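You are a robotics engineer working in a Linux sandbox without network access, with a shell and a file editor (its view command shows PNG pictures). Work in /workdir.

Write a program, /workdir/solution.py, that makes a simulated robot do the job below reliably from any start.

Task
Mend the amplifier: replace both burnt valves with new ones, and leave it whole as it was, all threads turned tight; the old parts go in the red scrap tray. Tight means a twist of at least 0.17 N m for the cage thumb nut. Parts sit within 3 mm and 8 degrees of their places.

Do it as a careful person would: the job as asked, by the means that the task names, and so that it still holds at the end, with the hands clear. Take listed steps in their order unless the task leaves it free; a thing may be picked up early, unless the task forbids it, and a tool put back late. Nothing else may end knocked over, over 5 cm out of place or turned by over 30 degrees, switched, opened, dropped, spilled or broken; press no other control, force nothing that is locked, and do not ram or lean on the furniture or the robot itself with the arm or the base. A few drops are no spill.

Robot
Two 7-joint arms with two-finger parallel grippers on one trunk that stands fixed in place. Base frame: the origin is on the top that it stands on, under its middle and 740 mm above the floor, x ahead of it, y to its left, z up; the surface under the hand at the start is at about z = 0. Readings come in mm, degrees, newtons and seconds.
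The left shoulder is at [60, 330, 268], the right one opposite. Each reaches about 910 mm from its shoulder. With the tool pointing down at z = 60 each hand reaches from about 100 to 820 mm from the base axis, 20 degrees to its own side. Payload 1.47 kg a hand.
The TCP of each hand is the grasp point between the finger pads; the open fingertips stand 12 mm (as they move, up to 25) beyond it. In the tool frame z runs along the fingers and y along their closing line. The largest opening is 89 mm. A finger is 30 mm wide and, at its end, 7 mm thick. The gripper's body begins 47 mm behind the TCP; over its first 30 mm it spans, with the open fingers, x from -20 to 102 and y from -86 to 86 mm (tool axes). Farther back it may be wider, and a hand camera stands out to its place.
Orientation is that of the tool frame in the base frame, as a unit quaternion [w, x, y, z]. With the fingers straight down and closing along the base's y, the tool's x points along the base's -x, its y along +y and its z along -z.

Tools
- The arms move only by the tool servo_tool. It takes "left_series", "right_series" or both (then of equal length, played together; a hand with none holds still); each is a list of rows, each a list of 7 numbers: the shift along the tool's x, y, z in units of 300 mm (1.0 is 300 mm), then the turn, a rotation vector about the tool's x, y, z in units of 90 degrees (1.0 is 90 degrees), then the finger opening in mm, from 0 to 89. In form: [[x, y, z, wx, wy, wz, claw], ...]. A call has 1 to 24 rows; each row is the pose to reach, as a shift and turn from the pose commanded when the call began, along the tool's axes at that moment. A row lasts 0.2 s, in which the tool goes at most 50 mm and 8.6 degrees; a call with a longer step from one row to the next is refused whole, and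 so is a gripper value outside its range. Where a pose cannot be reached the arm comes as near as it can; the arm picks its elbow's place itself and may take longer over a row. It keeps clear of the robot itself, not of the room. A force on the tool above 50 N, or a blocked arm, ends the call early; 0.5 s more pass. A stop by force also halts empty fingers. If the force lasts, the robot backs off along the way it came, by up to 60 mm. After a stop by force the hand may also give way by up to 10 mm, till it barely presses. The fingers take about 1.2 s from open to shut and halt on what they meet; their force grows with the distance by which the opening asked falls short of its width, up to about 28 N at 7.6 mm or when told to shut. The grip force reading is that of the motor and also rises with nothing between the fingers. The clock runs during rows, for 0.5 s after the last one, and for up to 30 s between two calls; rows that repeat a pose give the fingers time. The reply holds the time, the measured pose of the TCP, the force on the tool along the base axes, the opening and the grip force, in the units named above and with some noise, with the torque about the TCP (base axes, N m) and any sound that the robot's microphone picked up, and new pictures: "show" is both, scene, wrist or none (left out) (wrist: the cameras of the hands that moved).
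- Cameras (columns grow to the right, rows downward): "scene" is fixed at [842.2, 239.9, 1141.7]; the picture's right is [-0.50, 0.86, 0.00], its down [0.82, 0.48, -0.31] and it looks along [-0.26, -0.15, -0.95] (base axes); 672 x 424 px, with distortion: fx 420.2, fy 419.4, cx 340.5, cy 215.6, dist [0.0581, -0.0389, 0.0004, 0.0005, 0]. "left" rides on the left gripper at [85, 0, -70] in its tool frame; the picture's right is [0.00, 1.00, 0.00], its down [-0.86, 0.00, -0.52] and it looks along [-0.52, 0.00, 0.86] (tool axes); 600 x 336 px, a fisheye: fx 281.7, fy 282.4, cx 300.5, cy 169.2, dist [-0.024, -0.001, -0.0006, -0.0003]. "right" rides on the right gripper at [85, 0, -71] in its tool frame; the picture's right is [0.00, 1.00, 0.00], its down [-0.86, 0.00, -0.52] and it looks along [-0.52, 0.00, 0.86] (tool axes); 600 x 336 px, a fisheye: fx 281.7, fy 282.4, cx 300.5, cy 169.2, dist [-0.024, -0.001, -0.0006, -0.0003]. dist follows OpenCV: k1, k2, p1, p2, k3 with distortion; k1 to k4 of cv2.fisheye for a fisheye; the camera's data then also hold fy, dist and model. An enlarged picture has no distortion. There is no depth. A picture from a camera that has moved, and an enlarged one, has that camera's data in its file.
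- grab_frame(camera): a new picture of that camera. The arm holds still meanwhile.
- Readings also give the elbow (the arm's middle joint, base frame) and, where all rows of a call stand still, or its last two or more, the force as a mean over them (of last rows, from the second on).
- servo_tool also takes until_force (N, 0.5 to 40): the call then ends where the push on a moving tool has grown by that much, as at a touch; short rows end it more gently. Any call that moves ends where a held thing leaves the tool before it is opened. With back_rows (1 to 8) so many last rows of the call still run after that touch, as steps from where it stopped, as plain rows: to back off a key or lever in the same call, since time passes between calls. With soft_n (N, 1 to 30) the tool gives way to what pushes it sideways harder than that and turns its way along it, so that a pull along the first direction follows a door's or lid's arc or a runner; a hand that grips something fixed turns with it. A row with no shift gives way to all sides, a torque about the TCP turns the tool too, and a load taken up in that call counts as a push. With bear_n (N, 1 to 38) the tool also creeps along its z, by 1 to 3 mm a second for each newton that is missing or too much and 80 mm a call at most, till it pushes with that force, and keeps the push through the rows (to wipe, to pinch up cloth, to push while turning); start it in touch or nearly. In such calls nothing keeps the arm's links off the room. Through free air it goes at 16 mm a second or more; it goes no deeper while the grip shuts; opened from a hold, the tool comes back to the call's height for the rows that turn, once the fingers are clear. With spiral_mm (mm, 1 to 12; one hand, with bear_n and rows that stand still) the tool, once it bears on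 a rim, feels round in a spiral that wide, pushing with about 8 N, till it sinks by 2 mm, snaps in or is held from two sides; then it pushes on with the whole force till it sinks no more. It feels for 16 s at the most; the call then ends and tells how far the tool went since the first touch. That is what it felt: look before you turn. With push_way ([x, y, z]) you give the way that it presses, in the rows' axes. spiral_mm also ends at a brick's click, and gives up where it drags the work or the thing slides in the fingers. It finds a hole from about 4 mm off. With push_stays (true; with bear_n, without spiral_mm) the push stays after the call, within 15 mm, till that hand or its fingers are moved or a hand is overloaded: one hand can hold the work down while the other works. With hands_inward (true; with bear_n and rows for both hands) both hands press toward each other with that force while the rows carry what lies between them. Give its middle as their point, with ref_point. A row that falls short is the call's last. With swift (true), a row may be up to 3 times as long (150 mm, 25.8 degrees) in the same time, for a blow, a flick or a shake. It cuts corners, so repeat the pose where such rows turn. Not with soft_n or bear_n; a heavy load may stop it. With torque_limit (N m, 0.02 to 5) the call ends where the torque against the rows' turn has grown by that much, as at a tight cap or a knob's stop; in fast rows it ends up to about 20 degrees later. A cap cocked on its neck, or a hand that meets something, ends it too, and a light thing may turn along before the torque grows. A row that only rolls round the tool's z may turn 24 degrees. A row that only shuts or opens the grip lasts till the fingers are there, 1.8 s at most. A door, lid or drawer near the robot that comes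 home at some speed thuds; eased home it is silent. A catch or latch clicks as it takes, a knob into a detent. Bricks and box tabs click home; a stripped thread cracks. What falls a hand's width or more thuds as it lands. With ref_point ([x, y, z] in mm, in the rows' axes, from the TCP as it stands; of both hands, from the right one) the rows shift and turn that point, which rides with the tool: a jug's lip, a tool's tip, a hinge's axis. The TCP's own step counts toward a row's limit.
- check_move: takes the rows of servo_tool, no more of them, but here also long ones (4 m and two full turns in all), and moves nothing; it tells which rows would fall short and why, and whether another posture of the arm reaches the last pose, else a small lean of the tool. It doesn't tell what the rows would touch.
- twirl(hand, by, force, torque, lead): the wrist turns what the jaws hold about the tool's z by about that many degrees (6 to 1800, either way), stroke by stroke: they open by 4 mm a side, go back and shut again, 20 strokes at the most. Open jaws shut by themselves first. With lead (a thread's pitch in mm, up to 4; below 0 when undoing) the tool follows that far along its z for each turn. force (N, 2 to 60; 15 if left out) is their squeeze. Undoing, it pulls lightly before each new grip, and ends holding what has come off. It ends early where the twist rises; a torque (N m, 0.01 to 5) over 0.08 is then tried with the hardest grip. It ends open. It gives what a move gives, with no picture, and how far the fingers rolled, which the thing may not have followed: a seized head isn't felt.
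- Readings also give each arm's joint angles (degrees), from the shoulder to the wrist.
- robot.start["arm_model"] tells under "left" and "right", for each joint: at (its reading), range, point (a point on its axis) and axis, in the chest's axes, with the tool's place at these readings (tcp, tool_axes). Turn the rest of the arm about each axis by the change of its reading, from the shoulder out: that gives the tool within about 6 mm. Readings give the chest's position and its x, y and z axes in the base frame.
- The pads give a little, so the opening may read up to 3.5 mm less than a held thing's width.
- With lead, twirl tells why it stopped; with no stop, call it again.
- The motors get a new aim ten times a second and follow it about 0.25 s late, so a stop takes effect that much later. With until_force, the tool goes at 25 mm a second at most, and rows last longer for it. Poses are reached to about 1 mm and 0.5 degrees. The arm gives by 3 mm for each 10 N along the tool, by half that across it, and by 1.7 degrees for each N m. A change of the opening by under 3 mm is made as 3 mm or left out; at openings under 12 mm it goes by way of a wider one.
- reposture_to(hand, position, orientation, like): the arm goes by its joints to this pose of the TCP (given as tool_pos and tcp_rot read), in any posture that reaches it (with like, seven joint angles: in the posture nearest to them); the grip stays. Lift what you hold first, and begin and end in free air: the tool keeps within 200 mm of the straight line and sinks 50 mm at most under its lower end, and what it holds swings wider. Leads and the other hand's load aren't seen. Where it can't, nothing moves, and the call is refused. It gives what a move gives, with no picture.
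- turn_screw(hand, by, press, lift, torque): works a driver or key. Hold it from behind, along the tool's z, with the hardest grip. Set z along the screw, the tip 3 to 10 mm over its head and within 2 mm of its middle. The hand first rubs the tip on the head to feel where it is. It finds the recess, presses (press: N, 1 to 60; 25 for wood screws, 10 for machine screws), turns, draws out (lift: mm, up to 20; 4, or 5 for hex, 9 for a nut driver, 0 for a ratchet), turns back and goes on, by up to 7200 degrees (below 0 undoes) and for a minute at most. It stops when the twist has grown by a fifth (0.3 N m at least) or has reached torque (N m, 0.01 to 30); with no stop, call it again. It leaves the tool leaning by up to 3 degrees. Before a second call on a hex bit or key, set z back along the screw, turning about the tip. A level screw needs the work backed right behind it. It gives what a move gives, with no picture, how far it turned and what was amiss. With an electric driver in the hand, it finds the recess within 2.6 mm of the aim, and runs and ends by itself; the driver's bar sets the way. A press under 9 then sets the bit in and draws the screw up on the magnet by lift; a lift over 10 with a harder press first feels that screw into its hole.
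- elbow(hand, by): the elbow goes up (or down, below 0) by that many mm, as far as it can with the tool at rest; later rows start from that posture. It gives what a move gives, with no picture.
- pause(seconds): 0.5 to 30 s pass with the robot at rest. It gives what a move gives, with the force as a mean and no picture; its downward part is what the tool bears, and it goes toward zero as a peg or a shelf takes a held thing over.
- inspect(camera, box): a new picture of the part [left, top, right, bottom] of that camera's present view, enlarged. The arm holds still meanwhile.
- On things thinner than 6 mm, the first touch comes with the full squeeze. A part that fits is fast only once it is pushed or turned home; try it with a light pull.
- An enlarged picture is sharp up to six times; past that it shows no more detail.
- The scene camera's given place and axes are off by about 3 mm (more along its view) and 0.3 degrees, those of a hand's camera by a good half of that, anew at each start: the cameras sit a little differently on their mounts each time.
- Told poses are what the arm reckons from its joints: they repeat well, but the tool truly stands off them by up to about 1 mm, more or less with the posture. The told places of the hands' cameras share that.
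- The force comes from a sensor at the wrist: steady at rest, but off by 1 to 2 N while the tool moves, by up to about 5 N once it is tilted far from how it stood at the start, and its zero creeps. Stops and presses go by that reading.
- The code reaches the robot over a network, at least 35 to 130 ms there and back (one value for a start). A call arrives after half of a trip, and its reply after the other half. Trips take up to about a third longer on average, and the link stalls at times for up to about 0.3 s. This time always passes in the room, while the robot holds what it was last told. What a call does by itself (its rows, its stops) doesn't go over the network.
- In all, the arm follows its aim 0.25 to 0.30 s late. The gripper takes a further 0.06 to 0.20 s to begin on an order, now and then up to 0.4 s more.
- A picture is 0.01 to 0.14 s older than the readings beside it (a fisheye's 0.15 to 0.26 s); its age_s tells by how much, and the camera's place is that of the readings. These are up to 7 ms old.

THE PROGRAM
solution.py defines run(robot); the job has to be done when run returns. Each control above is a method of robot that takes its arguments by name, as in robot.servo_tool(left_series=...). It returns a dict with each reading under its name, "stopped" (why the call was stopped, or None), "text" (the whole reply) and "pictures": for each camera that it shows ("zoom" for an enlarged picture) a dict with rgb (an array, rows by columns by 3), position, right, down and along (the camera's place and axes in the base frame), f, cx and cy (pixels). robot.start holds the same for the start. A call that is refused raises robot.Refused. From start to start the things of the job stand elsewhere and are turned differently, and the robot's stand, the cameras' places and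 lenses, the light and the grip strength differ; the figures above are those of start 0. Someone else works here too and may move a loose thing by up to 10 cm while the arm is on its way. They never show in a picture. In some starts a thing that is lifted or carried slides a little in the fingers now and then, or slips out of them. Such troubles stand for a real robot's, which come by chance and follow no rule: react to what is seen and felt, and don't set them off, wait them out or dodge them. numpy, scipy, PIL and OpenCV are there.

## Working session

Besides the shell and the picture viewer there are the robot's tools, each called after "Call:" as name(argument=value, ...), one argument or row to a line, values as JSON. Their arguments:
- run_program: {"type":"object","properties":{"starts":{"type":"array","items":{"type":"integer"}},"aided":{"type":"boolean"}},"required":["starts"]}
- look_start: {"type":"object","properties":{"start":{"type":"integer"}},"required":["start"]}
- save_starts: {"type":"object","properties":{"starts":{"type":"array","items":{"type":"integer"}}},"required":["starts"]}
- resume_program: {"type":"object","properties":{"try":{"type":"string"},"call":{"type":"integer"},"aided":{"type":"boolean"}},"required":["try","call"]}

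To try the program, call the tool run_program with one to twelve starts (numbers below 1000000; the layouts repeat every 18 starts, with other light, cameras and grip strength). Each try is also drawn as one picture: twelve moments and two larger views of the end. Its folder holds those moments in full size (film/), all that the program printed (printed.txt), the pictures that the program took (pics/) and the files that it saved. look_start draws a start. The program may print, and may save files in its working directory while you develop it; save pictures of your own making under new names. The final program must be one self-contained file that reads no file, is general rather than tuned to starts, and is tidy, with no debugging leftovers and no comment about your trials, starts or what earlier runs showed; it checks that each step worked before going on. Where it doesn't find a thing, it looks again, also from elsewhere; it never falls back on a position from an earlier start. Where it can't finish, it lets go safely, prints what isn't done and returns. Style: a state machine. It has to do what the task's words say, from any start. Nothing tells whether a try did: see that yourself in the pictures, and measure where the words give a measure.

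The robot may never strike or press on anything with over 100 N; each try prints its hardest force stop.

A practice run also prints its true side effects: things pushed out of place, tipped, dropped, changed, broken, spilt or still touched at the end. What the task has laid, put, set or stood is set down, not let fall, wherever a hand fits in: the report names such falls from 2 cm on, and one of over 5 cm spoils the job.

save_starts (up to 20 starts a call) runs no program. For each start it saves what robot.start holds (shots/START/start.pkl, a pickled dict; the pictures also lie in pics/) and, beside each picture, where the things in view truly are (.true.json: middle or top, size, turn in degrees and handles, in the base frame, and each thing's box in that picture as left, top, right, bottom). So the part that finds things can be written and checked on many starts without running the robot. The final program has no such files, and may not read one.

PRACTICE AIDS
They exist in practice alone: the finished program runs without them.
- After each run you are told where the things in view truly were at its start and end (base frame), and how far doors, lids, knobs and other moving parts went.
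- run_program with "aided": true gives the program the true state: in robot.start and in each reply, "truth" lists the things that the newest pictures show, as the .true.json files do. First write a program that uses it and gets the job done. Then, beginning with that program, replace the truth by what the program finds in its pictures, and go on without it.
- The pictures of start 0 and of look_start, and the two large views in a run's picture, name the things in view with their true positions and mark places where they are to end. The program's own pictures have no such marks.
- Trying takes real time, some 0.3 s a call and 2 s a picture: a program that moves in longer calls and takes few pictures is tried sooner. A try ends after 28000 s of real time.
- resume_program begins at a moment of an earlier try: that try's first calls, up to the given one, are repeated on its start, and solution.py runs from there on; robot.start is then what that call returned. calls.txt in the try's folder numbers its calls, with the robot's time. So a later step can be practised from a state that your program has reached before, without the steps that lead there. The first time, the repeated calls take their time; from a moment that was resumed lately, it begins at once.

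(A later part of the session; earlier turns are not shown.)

```bash
cd /workdir && cat src/i_job.py
```

```text
# ---------------------------------------------------------------- the job

PITCH, SNUG = 1.0, 0.13
SHUT, NUT_SHUT, NUT_GAPE = 2.0, NUT_WIDTH - 14, NUT_WIDTH + 8
PASSING, FIRM = ("passing",), ("passing", "firm")
HANDOVERS = {giver: Pose((500, -130 * way, 270), axes_from(level(80 * way) + 0.84 * EZ, EZ) @ turn(EZ, 15 * way))
             for giver, way in (("right", 1), ("left", -1))}
TURNOVER, FINGER_GAP = Pose((500, -60, 280), axes_from(EY + EZ, EZ) @ turn(EX, -35)), 2.5
LAST_RESORTS = {"give_up": "lower_loads", "lower_loads": "finish", "finish": "report"}


class Job:
    """The state machine: each state does one step, checks it and names the next state.

    A state that fails raises a Setback, which leads through recover and survey back to choose."""

    def __init__(self, robot):
        self.link, self.room = Link(robot), Room()
        hands = {side: Hand(self.link, side, self.room) for side in HANDS}
        self.left, self.right = self.hands = tuple(hands.values())
        self.left.other, self.right.other = self.right, self.left
        for side, hand in hands.items():
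            hand.camera = Camera(self.link, side, hands)
        self.scene = Camera(self.link, "scene", hands)
        self.first_views = [self.scene.lens, self.left.camera.lens, self.right.camera.lens]
        self.hand = self.part = self.socket = self.purpose = self.grip = self.stroke = None
        self.measured = False
        self.visits, self.setbacks = collections.Counter(), collections.Counter()

    def step(self, state):
        self.visits[state] += 1
        try:
            return getattr(self, state)()
        except (Setback, self.link.robot.Refused, np.linalg.LinAlgError) as setback:
            print(f"{state}: {setback}")
            self.setbacks[state] += 1
            hopeless = self.setbacks[state] >= 6 or sum(self.setbacks.values()) >= 20
            return LAST_RESORTS.get(state, "give_up" if hopeless else "recover")

    def nearest(self, point):
        return sorted(self.hands, key=lambda hand: hand.span(point))

    # ---- deciding

    def choose(self):
        room, cage = self.room, [self.room.cage]
        if self.visits["choose"] > 150:
            return "give_up"
        for self.hand in self.hands:
            if self.hand.load:
                self.part = self.hand.load
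                return "use_load"
        steps = [(room.nuts + cage + room.burnt, "missing", "search_seats"),
                 (room.nuts, "stray", "fetch_part"), (room.nuts, "fitted", "undo_nut"), (cage, "fitted", "lift_cage"),
                 (room.burnt, "loose", "fetch_lying"), (room.burnt, "fitted", "pull_valve"),
                 (room.new, "started", "press_valve"), (room.new, "missing", "search_seats"),
                 (room.new, "standing", "fetch_standing"), (room.new, "loose", "fetch_lying"),
                 (cage, "loose", "fetch_part"), (room.nuts, "started", "tighten_nut"),
                 (room.nuts, "loose", "fetch_part")]
        for parts, state, step in steps:
            for self.part in parts:
                if self.part.state == state:
                    return step if self.measured or state == "missing" else "measure"
        return "finish"

    def use_load(self):
        room, part = self.room, self.part
        if part in room.burnt:
            return "scrap" if self.hand is self.left else "set_aside"
        if part in room.new:
            return "measure" if self.purpose == "plug" and not self.measured else self.purpose
        if self.purpose == "right_cage":
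            return "stand_cage"
        if self.hand is self.right:
            return "take_nut_back" if self.purpose == "turn_over" else "park"
        if on_edge(part.hold) or any(other.state != "mended" for other in room.new + [room.cage] if other is not part):
            return "park"
        if part is room.cage:
            return "fit_cage" if self.measured else "park"
        return "fit_nut" if self.measured else "measure"

    # ---- looking over the table

    def survey(self):
        room, known = self.room, self.room.amplifier
        views, self.first_views = self.first_views, []
        for side in (90, 0, -90):
            self.left.go_home()
            self.right.go_home()
            views.append(self.right.look(vec(580, -240, 0), 900, 480, -side))
            self.right.go_home()
            views += [self.left.look(point, 900, 480, side) for point in (vec(560, 100, 0), vec(600, 420, 0))]
            views.append(self.scene.whole())
            if room.furnish(views):
                break
        else:
            raise Setback("the amplifier, the tray and the valve block are not all in sight")
        if known and np.all(np.less(known.gap(room.amplifier), (9, 3))):
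            room.amplifier = known
        room.map_floor(views)
        return "choose"

    def measure(self):
        """Fixes the amplifier's pose by its two posts."""
        hand, room, places = self.left, self.room, []
        self.right.go_home()
        for seat in room.posts:
            nut = next((nut for nut in room.nuts if nut.seat is seat and nut.state in ON_SEAT), None)
            outline = nut_outline if nut else stud_outline if room.cage.state in ON_SEAT else post_outline
            pose, height = (room.where(nut), NUT_HEIGHT) if nut else (room.amplifier * seat, STUD_TOP - CAGE_TOP)
            if hand.camera.error.any():
                swings = ((45, -45), (100, 10), (-10, -100))[self.setbacks["measure"] % 3]
                views = [hand.look(pose(EZ * height), 32, 170, hand.outward(pose.p) + swing, 16) for swing in swings]
            else:
                views = hand.calibrate(outline, pose, height, 32, 155)
            fit = fit_outline(views, outline, seek_outline(views, outline, pose, 16, 0, 0.8), [2, 2, 0, 0, 0, 0])
            if fit.support < 0.45:
                raise Setback("a post of the amplifier is not where it was")
            places.append(fit.pose.p)
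        if abs(norm((places[0] - places[1])[:2]) - 2 * POST_X) > 1.5:
            raise Setback("the amplifier's posts do not match")
        room.amplifier = flat_pose(*np.mean(places, 0)[:2], heading(places[0] - places[1]))
        self.measured = True
        return "choose"

    def check_seat(self):
        """Looks whether the part that was just fitted sits right down."""
        hand, part = self.hand, self.part
        seat = self.room.where(part)
        pose = hand.sight(part, seat, [0.7, 0.7, 5, 0, 0, 0])
        if pose is None or abs(pose.p[2] - seat.p[2]) > 3:
            pose = hand.see_seated(part, seat)
        if pose is None:
            part.state, part.pose = "missing", seat
        elif pose.p[2] - seat.p[2] > 3 or leans(pose):
            self.reopen(part.seat, pose)
        else:
            return "choose"
        raise Setback(f"the {part.name} does not sit in its place")

    def reopen(self, seat, pose):
        """Notes that the part is on that seat with that pose, and has to come off it."""
        part = self.part
        part.state = "standing" if part in self.room.new else "fitted"
        part.seat, part.pose, part.rise = seat, pose, max(0.0, pose.p[2] - seat.p[2])

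    # ---- searching for a missing part

    def pick_out(self, parts, places):
        """Looks closely at the likely places in turn, for parts of one sort. Tells whether all were found."""
        room, parts, looks = self.room, list(parts), 0
        swings = ((70, -70), (110, -20), (20, -110))[self.part.misses % 3]
        for near in places:
            if not parts or looks >= 6:
                break
            if distance_to(room.part_boxes(), near(EZ * 10)[None])[0] < 8:
                continue
            part, looks = parts[0], looks + 1
            hand = self.left if part.kind != "valve" and self.left.span(near.p) < 700 else self.nearest(near.p)[0]
            if hand is self.right and not hand.camera.error.any():
                self.see_block()
            hand.other.go_home()
            pose = hand.see_loose(part, near, swings)
            if pose:
                scrapped, stray = part in room.burnt and room.in_tray(pose.p), part.kind == "nut" and near.p[2] > 0
                part.state, part.pose = "scrapped" if scrapped else "stray" if stray else "loose", pose
                parts.pop(0)
        return not parts

    def search_seats(self):
        """Looks whether the part has fallen onto a seat."""
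        room, part = self.room, self.part
        for seat in room.free_seats(part) if part.pose else ():
            place = room.amplifier * seat
            if norm((place.p - part.pose.p)[:2]) < 150 or part.misses > 1:
                self.right.go_home()
                pose = self.left.see_seated(part, place)
                if pose:
                    self.reopen(seat, pose)
                    return "choose"
        by_block = part in room.new and (part.pose is None or norm(part.pose.p - room.block.p) < 170)
        return "search_block" if by_block else "search_near"

    def search_near(self):
        part = self.part
        centre = part.pose.p * (1, 1, 0)
        hand = self.nearest(centre)[0]
        hand.other.go_home()
        views = hand.look_round(centre, 260, 400, (80, -80))
        if views and self.pick_out([part], self.room.likely_places(part.kind, views, centre, 220)):
            return "choose"
        return "search_block" if part in self.room.new else "search_table"

    def see_block(self):
        """Looks at the valve block anew, and returns a wide view of it and some close ones."""
        hand, room = self.right, self.room
        self.left.go_home()
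        wide = hand.look(room.block.p, 300, 400, 100)
        fit = fit_outline([wide], block_outline, room.block, [8, 8, 0, 0, 0, 5], fine=1.0)
        if fit.support < 0.4:
            raise Setback("the valve block is not where it was")
        if hand.camera.error.any():
            side = hand.outward(fit.pose.p)
            views = [hand.look(fit.pose(EZ * 30), 130, 240, side + swing, 22) for swing in (90, -90)]
        else:
            views = hand.calibrate(block_outline, fit.pose, BLOCK_HEIGHT, 130, 240)
        room.block = fit_outline(views, block_outline, fit.pose, [4, 4, 0, 0, 0, 2]).pose
        return wide, views

    def search_block(self):
        """Looks for the new valves in the block's holes, then round about it."""
        room, (wide, views) = self.room, self.see_block()
        for valve in room.new:
            if valve.state == "standing" and valve.pose.p[2] < SEATED_HEIGHT - 10:
                valve.state = "missing"
        wanted = [valve for valve in room.new if valve.state == "missing"]
        for x in both(HOLE_X):
            hole = room.block * flat_pose(x, 0, 0, STANDING_HEIGHT)
            fit = fit_outline(views, valve_outline, hole, [2, 2, 0, 3, 3, 0], block_boxes(room.block))
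            if wanted and fit.support > 0.45:
                valve = wanted.pop(0)
                valve.state, valve.pose = "standing", fit.pose
        if not wanted or self.pick_out(wanted, room.likely_places("valve", [wide] + views, room.block.p, 260)):
            return "choose"
        self.part = next(valve for valve in wanted if valve.state == "missing")
        return "search_table"

    def search_table(self):
        room, part = self.room, self.part
        centres = [vec(x, y, 0) for x in (340, 620) for y in (-380, -120, 140, 400)]
        for centre in sorted(centres, key=lambda centre: norm(centre - (part.pose or room.block).p)):
            hand = self.nearest(centre)[0]
            hand.other.go_home()
            views = hand.look_round(centre, 260, 400, (80, -80))
            if views and self.pick_out([part], room.likely_places(part.kind, views, centre, 180)[:3]):
                return "choose"
        if part in room.burnt and part.misses:
            part.state = "lost"
        raise Setback(f"the {part.name} is not found")

    def find_again(self):
        """Looks where a valve or the cage that was just moved has come to rest."""
        part = self.part
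        part.state, base = "missing", part.pose(CAGE_MIDDLE if part.kind == "cage" else EZ * VALVE_BASE)
        self.pick_out([part], [flat_pose(base[0], base[1], 0, self.room.floor_under(base))])
        return "choose"

    # ---- nuts and cage

    def grasp_nut(self, direction):
        """Shuts on a nut that is on its post, with the wrist ready for a stroke that way."""
        hand, nut = self.left, self.part
        pose = self.room.where(nut)
        self.right.go_home()
        hand.fly(from_above(pose, NUT_GRIP + 45, hand.outward(pose.p) - pose.yaw), 36)
        pose = hand.sight(nut, pose, [4, 4, 0, 0, 0, 0])
        if pose is None:
            raise Setback("the thumb nut is not where it was")
        self.hand, self.stroke = hand, hand.wind_up(direction)
        hand.close_on(nut, from_above(pose, NUT_GRIP, hand.aim.yaw - pose.yaw), NUT_WIDTH)

    def undo_nut(self):
        """Turns the nut stroke by stroke, until a light pull lifts it."""
        hand, nut = self.left, self.part
        self.grasp_nut(-1)
        lead = PITCH * self.stroke / 360
        for _ in range(12):
            rows = [(hand.aim, NUT_SHUT)] + hand.rolls(hand.aim, self.stroke, NUT_SHUT, lead)
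            end, pull = rows[-1][0], bool(nut.rise > 4.2)
            nut.rise -= lead
            stopped = hand.play(rows + [(end.advanced(-3), NUT_SHUT)] * 3 * pull, swift=True)
            if stopped or abs(hand.opening - NUT_WIDTH) > 3:
                nut.state, nut.pose = "missing", self.room.where(nut)
                raise Setback("the fingers have lost the thumb nut")
            if pull and hand.force[2] > -2.5:
                hand.carry(nut, hand.pose * from_above(flat_pose(0, 0, 0), NUT_GRIP, 0).inverse())
                hand.draw_out(20, 5)
                return "choose"
            hand.play([(end, NUT_SHUT)] * pull + [(end, NUT_GAPE)] + hand.rolls(end, -self.stroke, NUT_GAPE))
        nut.state, nut.pose = "missing", self.room.amplifier * nut.seat
        raise Setback("the thumb nut does not come off")

    def lift_cage(self):
        hand, cage = self.left, self.part
        pose = self.room.where(cage)
        side = hand.easiest(pose.p, (pose.yaw, pose.yaw + 180))[0] - pose.yaw
        self.right.go_home()
        hand.fly(from_above(pose, CAGE_GRIP + 60, side), 75)
        pose = hand.sight(cage, pose, [4, 4, 0, 0, 0, 3])
        if pose is None:
            raise Setback("the cage is not where it was")
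        hand.take(cage, pose, from_above(pose, CAGE_GRIP, side), CAGE_WIDTH)
        hand.draw_out(18, 5)
        hand.move(hand.aim.advanced(-100), step=20)
        return "choose"

    def park(self):
        """Sets a nut or the cage on bare table. A nut leaves the cage its place, and is laid flat if it is on edge."""
        hand, room, part, reserved = self.hand, self.room, self.part, []
        topples = on_edge(part.hold)
        if not topples:
            hand.see_load()
< truncated lines 303-458 >
...edge(pose, reach).advanced(-45), NUT_WIDTH + 14)
        seen = taker.sight(nut, pose, [3, 4, 0, 0, 0, 0])
        giver.check_load()
        if seen is None:
            raise Setback("the thumb nut is not seen in the right hand")
        aside = (seen.p - pose.p) @ pose.R[:, 1] * pose.R[:, 1]
        taker.take_over(nut, seen, by_the_edge(pose.moved(aside), reach), NUT_WIDTH)
        giver.go_home()
        return "choose"

    def tighten_nut(self):
        self.grasp_nut(1)
        return "screw_down"

    def screw_down(self):
        """Runs the nut down in quick strokes until it is snug, then tightens it slowly."""
        hand, nut = self.left, self.part
        for _ in range(12):
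            if abs(hand.grip(NUT_SHUT) - NUT_WIDTH) > 3:
                nut.state, nut.pose = "missing", self.room.where(nut)
                raise Setback("the fingers have lost the thumb nut")
            start, to_go = hand.aim, hand.pose.p[2] - (CAGE_TOP + NUT_GRIP + 0.5)
            lead = float(np.clip(to_go, 0, PITCH * self.stroke / 360))
            snug = hand.play(hand.rolls(start, self.stroke, NUT_SHUT, lead), swift=True, torque_limit=SNUG)
            if snug and hand.wrench():
                nut.state, nut.rise, strained = "mended", 0.0, hand.torque[2]
                hand.grip(NUT_GAPE)
                print(f"A thumb nut is turned tight with {hand.torque[2] - strained:.2f} N m.")
                hand.move(hand.aim.advanced(-45))
                return "check_seat"
            turned = (start.yaw - hand.aim.yaw + 5) % 360 - 5
            nut.rise = max(0.0, nut.rise - PITCH * turned / 360)
            end = start * Pose(EZ * lead * turned / self.stroke, turn(EZ, turned))
            hand.play([(hand.aim, NUT_GAPE), (end, NUT_GAPE)] + hand.rolls(end, -turned, NUT_GAPE))
        nut.state = "fitted"
        raise Setback("the thumb nut does not get tight")

    # ---- burnt valves

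    def pull_valve(self):
        hand, room, valve = self.left, self.room, self.part
        pose = room.where(valve)
        side = hand.easiest(pose.p, (pose.yaw + 90, pose.yaw - 90))[0] - pose.yaw
        self.right.go_home()
        hand.fly(from_above(pose, VALVE_GRIP + 75, side), 44)
        fit = fit_outline([hand.camera.close_up(room.amplifier(EZ * DECK), 130)], amplifier_outline(False),
                          room.amplifier, [2, 2, 0, 0, 0, 1], room.boxes_above(TRANSFORMER_TOP + 5), fine=0.8)
        if fit.support < 0.35 or norm(fit.pose.p - room.amplifier.p) > 2.5 + valve.misses:
            self.measured = False
            raise Setback("the amplifier is not where it was")
        hand.take(valve, pose, from_above(pose, VALVE_GRIP, side), GLASS_WIDTH)
        hand.draw_out(27, 3)
        hand.move(hand.aim.advanced(-105), step=30)
        return "choose"

    def see_tray(self):
        """Looks at the tray anew, and returns that view."""
        room = self.room
        view = self.left.look(room.tray(EZ * 15), 150, 300, None, 12)
        near = seek_outline([view], tray_outline, room.tray, 24, 4, 2.0)
        fit = fit_outline([view], tray_outline, near, [4, 4, 0, 0, 0, 2], fine=1.0)
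        if fit.support * fit.seen < 0.4:
            raise Setback("the tray is not where it was")
        room.tray = fit.pose
        return view

    def scrap(self):
        hand, room = self.left, self.room
        hand.see_load()
        self.see_tray()
        options, others = [], [other.box(other.pose) for other in room.burnt if other.state == "scrapped"]
        for x, y, yaw in itertools.product(range(-50, 51, 10), range(-70, 71, 10), range(0, 360, 15)):
            spine = flat_pose(x, y, yaw)(np.outer((-14, 0, 25, 50), EX))
            to_walls = np.min((71, 96) - np.abs(spine[:, :2]))
            spare = min(to_walls, distance_to(others, room.tray(spine) + EZ * 18).min()) - 16
            if spare > 6:
                place = room.tray * flat_pose(x, y, yaw)
                inward = wrap(place.yaw + 180 - hand.outward(place.p))
                options.append((max(inward / 40, -inward / 12) - min(spare, 24) / 5, *place.p[:2], place.yaw))
        hand.lay_down(options, TRAY_FLOOR, "scrapped")
        return "check_tray"

    def check_tray(self):
        """Counts the valves in the tray and notes how they lie."""
        room, view, poses = self.room, self.see_tray(), []
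        for merit, near in Plan([view], room.tray.p, 120, 3.0).locate(base_pattern(TRAY_FLOOR), [0], 5, 28):
            if merit > 0.1 and room.in_tray(near.p) and len(poses) < len(room.burnt):
                pose = fit_loose_valve([view], near.p + EZ * TRAY_FLOOR, [])
                if pose and all(norm(pose.p - other.p) > 22 for other in poses):
                    poses.append(pose)
        for valve in room.burnt:
            if valve.state == "scrapped":
                valve.state, valve.pose = ("scrapped", poses.pop()) if poses else ("missing", valve.pose)
        return "choose"

    # ---- new valves, and valves that lie

    def fetch_standing(self):
        room, valve = self.room, self.part
        hand = self.nearest(valve.pose.p)[0]
        hand.other.go_home()
        hand.fly(from_above(valve.pose, VALVE_GRIP + 55, hand.outward(valve.pose.p) - valve.pose.yaw), 60)
        pose = hand.circle(valve.pose, room.boxes(valve), [3, 3, 0, 3, 3, 0])
        if pose is None:
            valve.state = "missing"
            return "choose"
        tool, self.socket = hand.top_grip(valve, pose)
        self.purpose = "plug" if self.socket else "set_aside"
        hand.fly(tool.advanced(-55), GLASS_WIDTH + 14)
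        hand.take(valve, pose, tool, GLASS_WIDTH)
        hand.draw_out(24, 5)
        hand.move(hand.aim.moved(EZ * 60), step=30)
        return "choose"

    def fetch_lying(self):
        """Decides how to get at a valve: take it as it is wanted, roll it clear first, or move it to open table."""
        valve, hands = self.part, self.nearest(self.part.pose.p)
        ways = [(self.left, FIRM, "scrap") if valve in self.room.burnt else (hands[0], PASSING, "hand_over")]
        ways += [(hand, uses, "set_aside") for uses in (FIRM, ("pinch",)) for hand in hands]
        for self.hand, uses, self.purpose in ways:
            self.grip = self.hand.lying_grip(valve, valve.pose, uses, WIDE_GAPE)
            self.stroke = not self.grip and valve.rolls < 4 and self.hand.rolling_stroke(valve, uses)
            if self.stroke:
                return "roll_away"
            self.grip = self.grip or self.hand.lying_grip(valve, valve.pose, uses, NARROW_GAPE)
            if self.grip:
                return "pick_up"
        raise Setback(f"the {valve.name} lies where no hand can take it")

    def hover(self, tool, claw):
        """Goes to that pose by a lying valve and returns how the valve has shifted, or None if it is gone."""
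        hand, valve = self.hand, self.part
        hand.other.go_home()
        hand.fly(tool, 55)
        pose = hand.sight(valve, valve.pose, [0, 3, 3, 4, 0, 0])
        if pose is None:
            valve.state = "missing"
            return None
        hand.grip(claw)
        shift, valve.pose = pose * valve.pose.inverse(), pose
        return shift

    def pick_up(self):
        hand, valve, (tool, width, gape) = self.hand, self.part, self.grip
        shift = self.hover(tool.advanced(-60), gape)
        if shift:
            hand.take(valve, valve.pose, shift * tool, width - 0.4)
            hand.move(hand.aim.advanced(-40), step=10)
        return "choose"

    def roll_away(self):
        """Rolls a valve off what it lies against, under the fingertips."""
        hand, valve, (tool, way) = self.hand, self.part, self.stroke
        valve.rolls += 1
        shift = self.hover(tool.moved(EZ * 50), 12)
        if shift is None:
            return "choose"
        tool = shift * tool
        hand.line_up(tool.moved(EZ * 8))
        if not hand.feel(tool.moved(-EZ * 4), 2):
            raise Setback(f"the fingertips do not meet the {valve.name}")
        hand.go(hand.aim.moved(way * 2 * ROLL), step=4, rest=2, bear_n=3)
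        hand.move(hand.aim.moved(EZ * 8), step=2)
        hand.move(hand.aim.moved(EZ * 40))
        valve.pose = valve.pose.moved(way * ROLL)
        return "find_again"

    def set_aside(self):
        """Lays a valve on open table, where the hand that is to have it can take it well."""
        hand, room, valve = self.hand, self.room, self.part
        taker, uses = (self.left, FIRM) if valve in room.burnt else (hand, PASSING)

        @functools.cache
        def suits(x, y, yaw):
            poses = [flat_pose(x, y, yaw) * resting_valve(-2, 0).moved(EY * roll) for roll in (-12, 12)]
            return all(taker.lying_grip(valve, pose, uses, WIDE_GAPE) for pose in poses)

        here, cells, options = hand.pose * valve.hold, room.floor_cells[::3, ::3].reshape(-1, 3), []
        floor_room = room.floor_room()
        cells = np.array([cell for cell in cells[floor_room(cells) > 30]
                          if taker.span(cell) < min(660, taker.other.span(cell) - 30) and hand.span(cell) < 680])
        for yaw in range(0, 360, 20) if len(cells) else ():
            spares = floor_room(cells[:, None] + np.outer((-14, 20, 54), level(yaw))).min(1)
            options += [(norm(cell - here.p) / 100 - min(spare, 75) / 10 + max(0, 380 - hand.span(cell)) / 40
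                         + abs(wrap(yaw + 180 - taker.outward(cell))) / 90, *cell[:2], yaw)
                        for cell, spare in zip(cells, spares) if spare > 34]
        hand.other.go_home()
        hand.go_home()
        hand.lay_down(options, 0, "loose", suits)
        return "find_again"

    def hand_over(self):
        """One hand holds the valve up by its base; the other finds its stripe and takes it by the top."""
        giver, taker, valve = self.hand, self.hand.other, self.part
        rolled = rolled_for(valve.hold)
        giver.fly(HANDOVERS[giver.side] * rolled * valve.hold.inverse())
        giver.see_load()
        pose = giver.pose * valve.hold
        taker.fly(from_above(pose * rolled.inverse(), VALVE_GRIP + 55, 0), 60)
        pose = taker.circle(pose, [], [3, 3, 3, 3, 3, 0])
        giver.check_load()
        if pose is None:
            raise Setback("the valve's stripe is not seen")
        tool, self.socket = taker.top_grip(valve, pose)
        taker.fly(tool.advanced(-55), GLASS_WIDTH + 14)
        taker.take_over(valve, pose, tool, GLASS_WIDTH)
        self.purpose = "plug" if self.socket else "set_aside"
        giver.go_home()
        return "choose"

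    def plug(self):
        hand, room, valve = self.hand, self.room, self.part
        seat = room.amplifier * self.socket
        hand.other.go_home()
        hand.fly((seat * valve.hold.inverse()).moved(EZ * 125))
        hand.see_load()
        tool = seat * valve.hold.inverse()
        hand.move(tool.moved(EZ * 125))
        hand.move(tool.moved(EZ * 70), step=20, rest=2)
        rim = seat.moved(EZ * (SOCKET_TOP - SEATED_HEIGHT))
        fit = fit_outline([hand.camera.close_up(rim.p, 28)], socket_outline, rim, [5, 5, 0, 0, 0, 2], fine=0.3)
        if fit.support < 0.5:
            hand.move(tool.moved(EZ * 125))
            raise Setback("the socket is not where it was")
        seat = seat.moved(fit.pose.p - rim.p)
        self.measured &= norm(fit.pose.p - rim.p) < 2
        snaps, idle_twist = self.link.snaps, hand.torque[2]
        if hand.lower_onto(seat) and self.link.snaps == snaps:
            hand.push_down(27, tool.p[2] - 1, idle_twist)
        home = self.link.snaps > snaps
        if not home and hand.height_over(seat) > 5.5:
            hand.draw_out(20, 4)
            hand.move(tool.moved(EZ * 125), step=20)
            self.purpose = "set_aside"
            raise Setback("the new valve does not go into its socket")
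        valve.seat = self.socket
        hand.let_go("mended" if home else "started", 75, 12)
        return "check_seat" if home else "choose"

    def press_valve(self):
        """Presses a valve that has not snapped in on its top, with shut fingertips, and feels how high it ends."""
        hand, valve, snaps = self.left, self.part, self.link.snaps
        self.hand = hand
        seat = self.room.amplifier * valve.seat
        side = hand.easiest(seat.p, (seat.yaw, seat.yaw + 180))[0] - seat.yaw
        tool = from_above(seat, VALVE_TOP + fingertip(SHUT), side)
        self.right.go_home()
        pose = hand.see_seated(valve, seat)
        if pose is None:
            valve.state, valve.pose = "missing", seat
            return "choose"
        if leans(pose):
            self.reopen(valve.seat, pose)
            return "choose"
        hand.fly(tool.moved(EZ * 45), 44)
        hand.grip(SHUT)
        hand.line_up(tool.moved(EZ * 18))
        hand.feel(tool.moved(-EZ * 4), 3, 2.5)
        hand.push_down(40, tool.p[2] - 3)
        rise = hand.pose.p[2] - tool.p[2]
        hand.go(tool.moved(EZ * 15), step=5)
        hand.grip(44)
        hand.move(tool.moved(EZ * 45))
        if self.link.snaps == snaps and abs(rise) > 2:
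            valve.state, valve.pose = "missing", seat
            raise Setback("the new valve does not go home")
        valve.state = "mended"
        return "check_seat"

    # ---- setbacks, and the end

    def recover(self):
        """Draws back, and doubts more with each setback on the same part."""
        part, self.measured = self.part, False
        if part:
            part.misses += 1
            if part.state in ("loose", "stray", "standing"):
                part.state = "missing"
            elif part.state == "held" and part.kind == "valve" and part.misses % 3 == 0:
                self.purpose = "set_aside"
        for hand in self.hands:
            hand.withdraw()
        return "choose" if self.left.load is self.room.cage and part.misses % 2 else "survey"

    def give_up(self):
        for self.hand in self.hands:
            self.hand.withdraw()
            self.part = self.hand.load
            if self.part and self.part.kind == "valve":
                self.set_aside()
            elif self.part and self.purpose == "right_cage":
                self.stand_cage()
            elif self.part:
                self.park()
        return "finish"

    def lower_loads(self):
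        """Lets a load that finds no place straight down onto whatever is beneath it."""
        for hand in self.hands:
            if hand.load and hand.feel(hand.aim.moved(-EZ * hand.aim.p[2]), 3):
                hand.let_go("loose", 60)
        return "finish"

    def finish(self):
        for hand in self.hands:
            hand.try_flight(hand.home, 89)
        return "report"

    def report(self):
        undone = [f"{part.name} ({part.state})" for part in self.room.parts if part.state not in ("mended", "scrapped")]
        print("Not done: " + ", ".join(undone) if undone else "The amplifier is mended.")
        return None


def run(robot):
    job, state = Job(robot), "survey"
    while state:
        state = job.step(state)
```

```bash
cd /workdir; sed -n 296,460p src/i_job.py
```

```text
    def park(self):
        """Sets a nut or the cage on bare table. A nut leaves the cage its place, and is laid flat if it is on edge."""
        hand, room, part, reserved = self.hand, self.room, self.part, []
        topples = on_edge(part.hold)
        if not topples:
            hand.see_load()
        if part is not room.cage and room.cage.state == "fitted":
            hold = from_above(flat_pose(0, 0, 0), CAGE_GRIP, 0).inverse()
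            reserved = [cage_box(place) for place in itertools.islice(self.left.parkings(room.cage, hold), 1)]
        hold = hand.toppling_hold() if topples else part.hold
        for place in itertools.islice(hand.parkings(part, hold, reserved), 80):
            tool = place * hold.inverse()
            if hand.try_flight(tool.moved(EZ * 30)):
                break
        else:
            hand.go_home()
            raise Setback(f"there is no room on the table for the {part.name}")
        if topples:
            hand.move(tool, step=6)
            hand.let_go("missing", 45)
        else:
            hand.set_down(tool, "loose")
            part.pose = flat_pose(*part.pose.p[:2], part.pose.yaw)
        return "choose"

    def fetch_part(self):
        """Decides how to take a loose nut or the cage; the right hand helps with a nut that the left cannot get at."""
        part, self.purpose = self.part, None
        if part.kind == "cage":
            self.hand, self.grip = self.left, not leans(part.pose) and self.left.upright_grip(part)
            return "lift_part" if self.grip else "right_cage"
        for self.hand in self.hands:
            self.grip = self.hand.upright_grip(part)
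            if self.grip:
                return "lift_part"
        if part.state != "stray":
            raise Setback(f"the {part.name} lies where no hand can take it")
        part.state = "loose"
        return "choose"

    def lift_part(self):
        hand, part, (tool, gape) = self.hand, self.part, self.grip
        if part is self.room.cage:
            slack, width, leeway = [4, 4, 0, 0, 0, 3], CAGE_WIDTH, 3.5
        elif on_edge(part.pose):
            slack, width, leeway = [0, 3, 3, 5, 0, 0], (NUT_WIDTH + NUT_HEIGHT) / 2, 10
        else:
            slack, width, leeway = [4, 4, 0, 0, 0, 0], NUT_WIDTH, 3.5
        hand.other.go_home()
        hand.fly(tool.advanced(-50), gape)
        pose = hand.sight(part, part.pose, slack) if hand.has_in_view(part) else part.pose
        if pose is None:
            part.state = "missing"
            return "choose"
        hand.take(part, pose, pose * part.pose.inverse() * tool, width, leeway)
        hand.move(hand.aim.advanced(-40), step=15)
        return "choose"

    def right_cage(self):
        """Takes a cage that has tumbled so that it can be stood upright, else on end, else upside down."""
        cage = self.part
        for rests, self.hand in itertools.product((CAGE_RESTS[:1], CAGE_RESTS[1:3], CAGE_RESTS[3:4]), self.hands):
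            grip = self.visits["right_cage"] < 12 and self.hand.righting_grip(cage.pose, rests)
            if grip:
                break
        else:
            raise Setback("the cage lies where no hand can take it")
        hand, (tool, width) = self.hand, grip
        hand.other.go_home()
        hand.fly(tool.advanced(-60), width + 20)
        hand.take(cage, cage.pose, tool, width)
        self.purpose = "right_cage"
        hand.draw_out(50, 8)
        return "choose"

    def stand_cage(self):
        """Sets the cage down as near to upright as the grip allows, where it can be righted further."""
        hand, room, cage = self.hand, self.room, self.part
        hand.check_cage()
        for rest, better in zip(CAGE_RESTS, ([], CAGE_RESTS[:1], CAGE_RESTS[:1], CAGE_RESTS[1:3])):
            hold = cage.hold * rest.inverse()
            for place in itertools.islice(hand.parkings(cage, hold), 80 * can_rest(hold.inverse(), cage.width)):
                tool = place * hold.inverse()
                if (room.clearance([tool.advanced(-45)], gripper_points(cage.width + 14))[0] > 8
                        and (not better or any(taker.righting_grip(place * rest, better) for taker in self.hands))
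                        and hand.try_flight(tool.moved(EZ * 30))):
                    hand.set_down(tool, "loose")
                    self.purpose = None
                    hand.go_home()
                    return "find_again"
        hand.go_home()
        raise Setback("there is no room on the table for the cage")

    def fit_cage(self):
        hand, room, cage = self.left, self.room, self.part
        seat = room.amplifier * cage.seat
        self.right.go_home()
        hand.fly((seat * cage.hold.inverse()).moved(EZ * 122))
        hand.see_load()
        tool = seat * cage.hold.inverse()
        hand.move(tool.moved(EZ * 122))
        if hand.feel(tool.moved(EZ * 22), 5) or not hand.lower_onto(seat):
            hand.move(tool.moved(EZ * 122), step=15)
            raise Setback("the cage does not go onto its posts")
        hand.let_go("mended", 60, 20)
        return "check_seat"

    def fit_nut(self):
        hand, room, nut = self.left, self.room, self.part
        nut.seat = room.free_seats(nut)[0]
        seat = room.amplifier * nut.seat
        hand.fly(from_above(seat, NUT_GRIP + 48, hand.outward(seat.p) - seat.yaw))
        self.stroke = hand.wind_up(1)
        hand.grip(hand.claw, rest=1)
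        hand.see_load()
        fit = fit_outline([hand.camera.close_up(seat(EZ * 6), 14)], stud_outline, seat, [2.5, 2.5, 0, 0, 0, 0])
        if fit.support < 0.4:
            raise Setback("the post is not where it was")
        went_in = hand.lower_onto(Pose(fit.pose.p, turn(EZ, (hand.aim * nut.hold).yaw)))
        rise, held = hand.height_over(seat), nut.hold.inverse()
        if not went_in or rise <= 2 and self.visits["take_nut_edge"] >= 6:
            hand.move(hand.aim.advanced(-30))
            raise Setback("the thumb nut does not find its thread")
        if rise <= 2:
            return "take_nut_edge"
        nut.rise = rise
        if norm(held.p - EZ * NUT_GRIP) > 2.5 or angle_between(held.R[:, 2], -EZ) > 3.5:
            hand.let_go("started", 45, 8)
            return "choose"
        nut.state, hand.load = "started", None
        return "screw_down"

    def take_nut_edge(self):
        """A nut that slides over its thread is upside down. Takes it anew so that a part of it stands out sideways."""
        hand, nut = self.left, self.part
        pose = flat_pose(*(hand.pose * nut.hold).p[:2], hand.aim.yaw + 180, CAGE_TOP)
        hand.let_go("fitted", 15, 10)
        hand.take(nut, pose, by_the_edge(pose, 4), NUT_WIDTH)
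        hand.draw_out(20, 5)
        return "turn_nut_over"

    def turn_nut_over(self):
        """The right hand takes the nut by its faces and rolls half a turn."""
        giver, taker, nut = self.left, self.right, self.part
        giver.fly(TURNOVER * nut.hold.inverse())
        giver.see_load()
        pose, tips = giver.pose * nut.hold, PAD_HALF + nut.hold(EZ * NUT_HEIGHT / 2)[0] + FINGER_GAP
        if tips > 9.5:
            raise Setback("too little of the thumb nut stands out")
        tool = pose * Pose((tips + fingertip(NUT_HEIGHT), 0, NUT_HEIGHT / 2), axes_from(-EX, EY))
        taker.fly(tool.advanced(-45), NUT_HEIGHT + 14)
        taker.take_over(nut, pose, tool, NUT_HEIGHT)
        taker.play(taker.rolls(taker.aim, math.copysign(180, sum(taker.roll_room())), taker.claw))
        nut.hold *= Pose(EZ * NUT_HEIGHT, turn(EX, 180))
        self.purpose = "turn_over"
        return "take_nut_back"

    def take_nut_back(self):
        giver, taker, nut = self.right, self.left, self.part
        giver.fly(TURNOVER * nut.hold.inverse())
        pose, reach = giver.pose * nut.hold, nut.hold.p[2] - fingertip(NUT_HEIGHT) - FINGER_GAP
        taker.fly(by_the_edge(pose, reach).advanced(-45), NUT_WIDTH + 14)
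        seen = taker.sight(nut, pose, [3, 4, 0, 0, 0, 0])
        giver.check_load()
```

```bash
cd /workdir && diff <(cat old/solution_clean_b.py) <(cd src; cat [a-z]_*.py) | grep -v "^<" | cut -c3- | sed -n 1,215p; cat mock.py
```

```text
1a822,825
CAGE_MIDDLE, CAGE_HALF = EZ * CAGE_HEIGHT / 2, vec(84, 26, CAGE_HEIGHT / 2)
# How the cage can rest on a place: upright, on either end, upside down, on its side.
CAGE_RESTS = [Pose((np.abs(R[2]) @ CAGE_HALF) * EZ - R @ CAGE_MIDDLE, R)
              for R in (np.eye(3), turn(EY, 90), turn(EY, -90), turn(EX, 180), turn(EX, 90))]
5,828c829,835
-
CAGE_PATTERN = [(spots(both(0, 16, 32, 48), (-17, 0, 17), CAGE_TOP) + spots(both(79), both(21), CAGE_TOP), "red", 3),
                (spots(both(100, 115), (-15, 0, 15), CAGE_TOP) + spots(both(0, 35, 70), both(42), CAGE_TOP), "red", -2)]


def bulk_pattern(floor):
    """The cage, however it lies."""
    return [(ring(0, 1, floor + 45) + ring(18, 6, floor + 45) + ring(34, 10, floor + 45), "red", 1)]
9c936,938
-
    shifts = 2 * shifts
    likeliest = shifts[scan_outline(views, nut_outline, [near], shifts, 1.5, screens).argmax()]
    lying = fit_outline(views, nut_outline, near.moved(likeliest), [3, 3, 0, 0, 0, 0], screens)
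7,939c946,948
-
    inside = pose(ring(5, 12, 6) + ring(8.5, 18, 6) + ring(7, 12, 3) + ring(7, 12, 9))
    brass = [tint_of(sample(view.colours(0.15, near.p), view.project(inside)), "yellow").mean() for view in views]
    return pose if max(brass) > 0.6 else None
9a969,1044
def cage_edges(eye):
    """All edges of the cage that show, however it lies."""
    rows, offset = [], (eye - CAGE_MIDDLE) / CAGE_HALF
    for k, a, b in itertools.product(range(3), (-1, 1), (-1, 1)):
        along, first, second = np.roll(np.eye(3), -k, 0) * [[1], [a], [b]]
        if max(offset @ first, offset @ second) > 1:
            ends = [CAGE_MIDDLE + (first + second + way * along) * CAGE_HALF for way in (-1, 1)]
            rows.append(straight_edge(*ends, first + second, 0, int(CAGE_HALF[k] / 2)))
    return np.vstack(rows)


def fit_cage_shape(views, near, screens, reds):
    """The pose in which the cage's bulk covers the most red and the least else, near that point, and its merit.

    screens may hide it; in front of reds, which are red themselves, it does not show."""
    maps, random = [], np.random.default_rng(0)
    corners = CAGE_HALF * np.array(list(itertools.product((-1, 1), repeat=3)))
    for view in views:
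        red = tint_of(view.colours(3.0, near), "red") > 0.3
        worth = np.where(red, 1.0, -0.3 - 0.7 * view.mask(screens)) * view.mask(reds)
        maps.append(cv2.resize(worth.astype(np.float32), None, fx=0.2, fy=0.2, interpolation=cv2.INTER_AREA))

    def merit(pose):
        points, covered, area = pose(corners), 0.0, 0.0
        for view, worth in zip(views, maps):
            hull = cv2.convexHull(np.clip(3.2 * view.project(points) - 6, -30000, 30000).astype(np.int32))
            covered += np.vdot(cv2.fillConvexPoly(np.zeros_like(worth), hull, 1.0, shift=4), worth)
            area += 15000 * (0.2 * view.scale(near)) ** 2
        return covered / area + min(0, points[:, 2].min()) / 100

    poses = [Pose(near + lift * EZ, turn(EZ, yaw) @ rest.R)
             for yaw in range(0, 180, 15) for rest in CAGE_RESTS[::2] for lift in (0, 40)]
    for count, tries, shift, twist in ((72, 25, 25, 5), (12, 100, 10, 8), (4, 200, 4, 4), (2, 200, 1.5, 1.5)):
        ranked = []
        for pose in poses[:count]:
            best = merit(pose), pose
            for step in random.standard_normal((tries, 6)) * random.random((tries, 1)):
                trial = Pose(best[1].p + shift * step[:3], from_rotvec(twist * step[3:]) @ best[1].R)
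                best = max(best, (merit(trial), trial), key=lambda pair: pair[0])
            ranked.append(best)
        merits, poses = zip(*sorted(ranked, key=lambda pair: -pair[0]))
    return poses[0] * Pose(-CAGE_MIDDLE, np.eye(3)), merits[0]


def levelled(pose):
    """The cage's pose laid flat on the table, if it is nearly so; or None."""
    up = pose.R[:, np.abs(pose.R[2]).argmax()]
    up = up * np.sign(up[2])
    R = from_rotvec(np.degrees(np.cross(up, EZ))) @ pose.R
    middle = vec(*pose(CAGE_MIDDLE)[:2], np.abs(R[2]) @ CAGE_HALF)
    flat = angle_between(up, EZ) < 6 and norm(middle - pose(CAGE_MIDDLE)) < 7
    return Pose(middle - R @ CAGE_MIDDLE, R) if flat else None


def top_roughness(views, pose, screens):
    """How much the brightness varies over the cage's top: little if that is its plain top, much if it is its mouth."""
    grid, figures = pose(spots(np.arange(-56, 57, 4), np.arange(-20, 21, 4), CAGE_HEIGHT)), []
    for view in views:
        uv, seen = view.sees(grid, screens)
        if unit(view.pose.p - grid.mean(0)) @ pose.R[:, 2] > 0.25 and seen.mean() > 0.3:
            shades = np.where(seen, sample(view.softened(1.0), uv)[:, 1], np.nan).reshape(-1, 11)
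            figures.append(np.nanmean(np.abs(np.diff(shades, axis=0))))
    return max(figures, default=0.035)


def fit_loose_cage(views, pose, before, screens):
    """Refines a pose of the cage's bulk, with the right face for its top and its x as before; or returns None."""
    flat = levelled(pose)
    pose, slack = flat or pose, [4, 4, 0, 0, 0, 3] if flat else [4, 4, 4, 3, 3, 3]
    fit = fit_outline(views, cage_edges, pose, slack, screens, Pose(pose(CAGE_MIDDLE), np.eye(3)), fine=0.8)
    if fit.support < 0.4:
        return None
    pose = min(fit.pose, fit.pose * CAGE_RESTS[3], key=lambda pose: top_roughness(views, pose, screens))
    return pose if pose.R[:, 0] @ before.R[:, 0] >= 0 else pose * flat_pose(0, 0, 180)


73a1159
NUT_WIDTH, CAGE_WIDTH, CAGE_WALL, GLASS_WIDTH, PAD_HALF = 24.8, 52.0, 2.0, 28.8, 15.0
79c1165
-
PATTERNS = {"nut": nut_pattern, "cage": bulk_pattern, "valve": base_pattern}
42a1229,1231
    def red_boxes(self):
        return tray_boxes(self.tray) + leaflet_boxes(self.leaflet)[:1]

55,1156c1244
-
        things = (("amplifier", AMPLIFIER_PATTERN + CAGE_PATTERN * caged, 360, amplifier_outline(caged)),
09,1213c1297,1301
-
        places, is_cage = [], kind == "cage"
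        for floor in (0.0, DECK) if is_cage else (0.0, TRAY_FLOOR, BLOCK_HEIGHT, DECK, TRANSFORMER_TOP, CAGE_TOP):
            hidden = self.red_boxes() if is_cage else self.boxes_above(max(floor + 5, 35))
            plan = Plan(views, centre, half, 3.0 if kind == "nut" else 4.0, hidden)
            for merit, pose in plan.locate(PATTERNS[kind](floor), [0], 20, 30):
39a1328,1348
@functools.cache
def cage_grips():
    """Ways to take the cage however it lies: (cost, tool pose in its frame, width).

    Across its width where that is free; else by an end wall, with one finger in its mouth."""
    places = spots(both(35, 70) + [0], [0], 8) + spots(both(35, 70) + [0], [0], CAGE_HEIGHT - 8)
    places += [(x, 0, z) for x in both(76) for z in (25, 46, 68)]
    grips, bulk, skin = [], [cage_box(flat_pose(0, 0, 0))], gripper_points(CAGE_WIDTH + 20)
    for place, pitch, side in itertools.product(places, range(0, 360, 15), (0, 180)):
        tool = Pose(place, turn(EY, pitch) @ pointing_down(side))
        if distance_to(bulk, np.vstack([tool(skin), tool(EZ * -47)])).min() > 6 > distance_to(bulk, tool(EZ * 30)[None]):
            grips.append((norm(tool.p - CAGE_MIDDLE) / 20, tool, CAGE_WIDTH))
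    for end, flank, slope, side in itertools.product((-1, 1), (-1, 1), (35, 45, 55, 65), (1, -1)):
        cos, sin = level(slope)[:2]
        height = 6 + PAD_HALF * cos
        tips = vec(83 * end, flank * (height - 26), ((50 - height) * cos - PAD_HALF - 3) / sin)
        axes = axes_from(vec(0, -flank * sin, cos), side * vec(0, flank * cos, sin))
        grips.append((6 + slope / 8, Pose(tips, axes).advanced(-fingertip(CAGE_WALL)), CAGE_WALL))
    return grips


43d1351
73a1382,1386
def can_rest(tool, width):
    """Whether a tool with that pose over a place on the table points down or level and keeps off the table."""
    return tool.R[2, 2] < 0.1 and tool(gripper_points(width + 14))[:, 2].min() > 8


41,1543c1654
-
            return self.see_loose_cage(views, near(EZ * 40))
53a1665,1677
    def see_loose_cage(self, views, middle):
        """The cage's pose from these views and from slanting ones across its corners; or None."""
        cage, reds = self.room.cage, self.room.red_boxes()
        screens = self.room.boxes(cage)
        pose, merit = fit_cage_shape(views, middle, screens, reds)
        if merit < 0.4:
            return None
        middle, corner = pose(CAGE_MIDDLE), heading(pose.R[:, np.abs(pose.R[2]).argmin()]) + 45
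        sides = sorted(wrap(corner + quarter - self.outward(middle)) for quarter in range(0, 360, 90))
        slanting = [self.try_look(middle, 130, 300, self.outward(middle) + side, 36) for side in sides]
        views = views + [view for view in slanting if view]
        return fit_loose_cage(views, fit_cage_shape(views, middle, screens, reds)[0], cage.pose, screens)

01a1726,1736
    def check_cage(self):
        """Looks whether the cage is in the hand; held by a wall, it does not show in the opening."""
        cage = self.load
        middle = (self.pose * cage.hold)(CAGE_MIDDLE)
        view = self.camera.close_up(middle, 100)
        view.screens = self.finger_boxes()
        uv, seen = view.sees(middle + 0.7 * (cage.points(self.pose * cage.hold) - middle))
        if np.sum(tint_of(sample(view.colours(3.0, middle), uv[seen]), "red") > 0.3) < 0.4 * seen.sum():
            cage.state, self.load = "missing", None
            raise Setback(f"the cage is not in the {self.side} hand")

36a1772,1785
    def righting_grip(self, pose, rests):
        """A clear grip on the cage in that pose, with which it can be set down in one of these ways; or None."""
        room, ranks = self.room, []
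        for (cost, grip, width), rest in itertools.product(cage_grips(), rests):
            tool, resting = pose * grip, rest * grip
            if tool.R[2, 2] < -0.4 and can_rest(resting, width):
                ranks.append((cost + sum(angle_between(at.R[:, 2], -EZ) / 40 for at in (tool, resting)) ** 2
                              + abs(wrap(tool.yaw - self.outward(tool.p))) / 120, len(ranks), tool, width))
        for _, _, tool, width in sorted(ranks):
            way = [tool.advanced(-back) for back in (60, 30, 0)]
            if room.clearance(way, gripper_points(width + 20), room.cage).min() > 3 and self.reaches(way[0], tool):
                return tool, width
        return None

82a2032,2033
        if self.purpose == "right_cage":
            return "stand_cage"
79a2131
        """Looks whether the part has fallen onto a seat."""
83,1986c2135,2137
-
            if norm((place.p - part.pose.p)[:2]) < 150 or part.misses > 1:
                self.right.go_home()
                pose = self.left.see_seated(part, place)
51,2054c2202,2205
-
        """Looks where a valve or the cage that was just moved has come to rest."""
        part = self.part
        part.state, base = "missing", part.pose(CAGE_MIDDLE if part.kind == "cage" else EZ * VALVE_BASE)
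        self.pick_out([part], [flat_pose(base[0], base[1], 0, self.room.floor_under(base))])
34c2285,2288
-
        if part.kind == "cage":
            self.hand, self.grip = self.left, not leans(part.pose) and self.left.upright_grip(part)
            return "lift_part" if self.grip else "right_cage"
        for self.hand in self.hands:
"""Kinematic dry run: no physics, fits succeed at their guess."""
import sys
import lab
from lab import *
G=vars(lab)
class Mock:
    def __init__(s,n):
        s.start,s.V,s.T=start(n); s.now=dict(s.start); s.t=0; s.width={'left':0,'right':0}; s.calls=0
        arms=arms_of(s.start); s.chain={h:a.chain for h,a in arms.items()}; s.aim={h:a.pose for h,a in arms.items()}; s.worst=[]
    def servo_tool(s,**k):
        h='left' if 'left_series' in k else 'right'; base=s.aim[h]; j=np.array(s.now[h+'_joint angles']); last=np.zeros(7); s.calls+=1
        assert 1<=len(k[h+'_series'])<=24
        for r in k[h+'_series']:
            r=np.array(r); f=3 if k.get('swift') else 1
            d=norm(r[:3]-last[:3])*300; a=norm(rotvec(from_rotvec(last[3:6]*90).T@from_rotvec(r[3:6]*90)))
            pure=d<1e-3 and norm(r[3:5]-last[3:5])<1e-4
            assert d<=50*f and a<=(24 if pure and f==1 else 8.6*f),(d,a,k.keys()); last=r
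            assert 0<=r[6]<=89
            p=base*Pose(r[:3]*300,from_rotvec(r[3:6]*90)); q=s.chain[h].solve(p,j,0.5)
            if q is None or abs(q[6])>178: s.worst.append((s.calls,h,p.p.round()))
            if q is not None: j=q
            s.t+=0.2
        s.aim[h]=p; x,y,z,w=Rotation.from_matrix(p.R).as_quat(); s.t+=.6
        if r[6]>s.width[h]: s.width[h]=0
        s.now.update({h+'_tool_pos':list(p.p),h+'_tcp_rot':[w,x,y,z],h+'_joint angles':list(j),h+'_opening':max(r[6],s.width[h]),'time_s':s.t})
        tight='torque_limit' in k and JOB.part.rise<0.9
        s.now[h+'_wrist_torque']=[0,0,-.3*tight]
        return dict(s.now,stopped='torque' if tight else None,text='heard: snap' if 'until_force' not in k and JOB.part in JOB.room.new and p.p[2]<117 else '')
    def reposture_to(s,hand,position,orientation,like):
        json.dumps([position,orientation,like]); s.reps=getattr(s,'reps',0)+1
        s.now[hand+'_joint angles']=list(s.chain[hand].solve(s.aim[hand],like,upright=True)); s.t+=2; return dict(s.now,text='',stopped=None)
    def inspect(s,camera,box): return dict(s.now,text='',pictures={'zoom':s.start['pictures'][camera]})
    def grab_frame(s,camera): return dict(s.now,text='',pictures={camera:s.start['pictures'][camera]})
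real_fit=fit_outline
G['fit_outline']=lambda views,outline,pose,*a,**k: Fit(pose,0.8,1.0)
G['seek_outline']=lambda views,outline,pose,*a: pose
G['mount_error']=lambda *a: vec(.01,0,0)
G['stripe_turned']=lambda v,p,s: (p*flat_pose(0,0,-90 if abs(p.R[2,2])>.9 else np.random.uniform(-180,180)),.3)
_take=Hand.close_on
def take(self,part,tool,width,leeway=3.5):
    self.link.robot.width[self.side]=0; self._w=width; g=self.grip
    def grip(c,rest=0): self.link.robot.width[self.side]=width; return g(c,rest)
    self.grip=grip; _take(self,part,tool,width,leeway); del self.grip
Hand.close_on=take
_grip=Arm.play
def play(self,steps,**k):
    if steps and steps[-1][1]<11.5: self.link.robot.width[self.side]=24.8
    return _grip(self,steps,**k)
Hand.play=play
def feel(self,goal,force,step=5):
    who=sys._getframe(1).f_code.co_name
    up={'set_down':10,'roll_away':4,'lower_onto':4+(6 if self.load and self.load.kind=='nut' else 0)}.get(who,0)
    self.go(goal.moved(EZ*up),step=5); return up>0
Hand.feel=feel
_furn=Room.furnish; _map=Room.map_floor
def furnish(self,views):
    T=JOB.link.robot.T; V=list(JOB.link.robot.V.values()); _furn(self,V)
    c=tr(T,'valve cage')[0]; self.amplifier=flat_pose(*c['centre'][:2],c['yaw']); return True
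Room.furnish=furnish; Room.map_floor=lambda self,v:_map(self,list(JOB.link.robot.V.values()))
def search_block(self):
    self.left.go_home(); self.right.look(self.room.block.p,300,400,100); self.right.calibrate(block_outline,self.room.block,23,130,240)
    for v,t in zip(self.room.new,tr(self.link.robot.T,'new valve')):
        c=np.array(t['centre'],float)
        if t['tilt']==0: v.state,v.pose='standing',flat_pose(*c[:2],t['yaw'],54)
        else:
            v.state='loose'; slope=90-t['tilt'] if t['tilt']<80 else -2
            ps=[Pose(c,(flat_pose(0,0,t['yaw']+a)*resting_valve(slope,0)).R) for a in (FLIP*90,0,180,45,135,125)]
            v.pose=next((p for p in ps if distance_to(self.room.boxes(v),p(np.outer([-28,0,28],EZ))).min()>11),ps[0])
    return 'choose'
Job.search_block=search_block
def see_loose(self,part,near,swings):
    assert len(self.look_round(near(EZ*18),95,230,swings))==2; return part.pose
Hand.see_loose=see_loose
Job.check_tray=lambda self:(self.see_tray(),'choose')[1]
Mock.Refused=type('Refused',(Exception,),{})
FLIP=1
if __name__=='__main__':
  for n in [int(a) for a in sys.argv[1:]]:
    t0=time.time(); np.random.seed(n); FLIP=1 if n<18 else -1; robot=Mock(n); JOB=job=Job(robot); state='survey'; seq=[]
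    while state:
        t1=time.time()
        if state not in('choose','use_load'): seq.append(state)
        if state=='fetch_part': seq[-1]+=str(job.part.pose.p[:2].round().astype(int).tolist())
        state=job.step(state)
        if time.time()-t1>8: seq[-1]+=f'<{time.time()-t1:.0f}s>'
        if job.setbacks: print([(v.state,v.pose.p.round(),v.pose.R[:,2].round(2)) for v in job.room.new if v.pose], job.room.block.p, job.room.block.yaw); break
    print(n,'OK' if not job.setbacks else 'FAIL',f'sim {robot.t:.0f}s calls {robot.calls}+{getattr(robot,"reps",0)} cpu {time.time()-t0:.0f}s',' '.join(s for s in seq if '<' in s or '[' in s or s in('set_aside','roll_away')),seq[-1],robot.worst[:2],flush=True)
```

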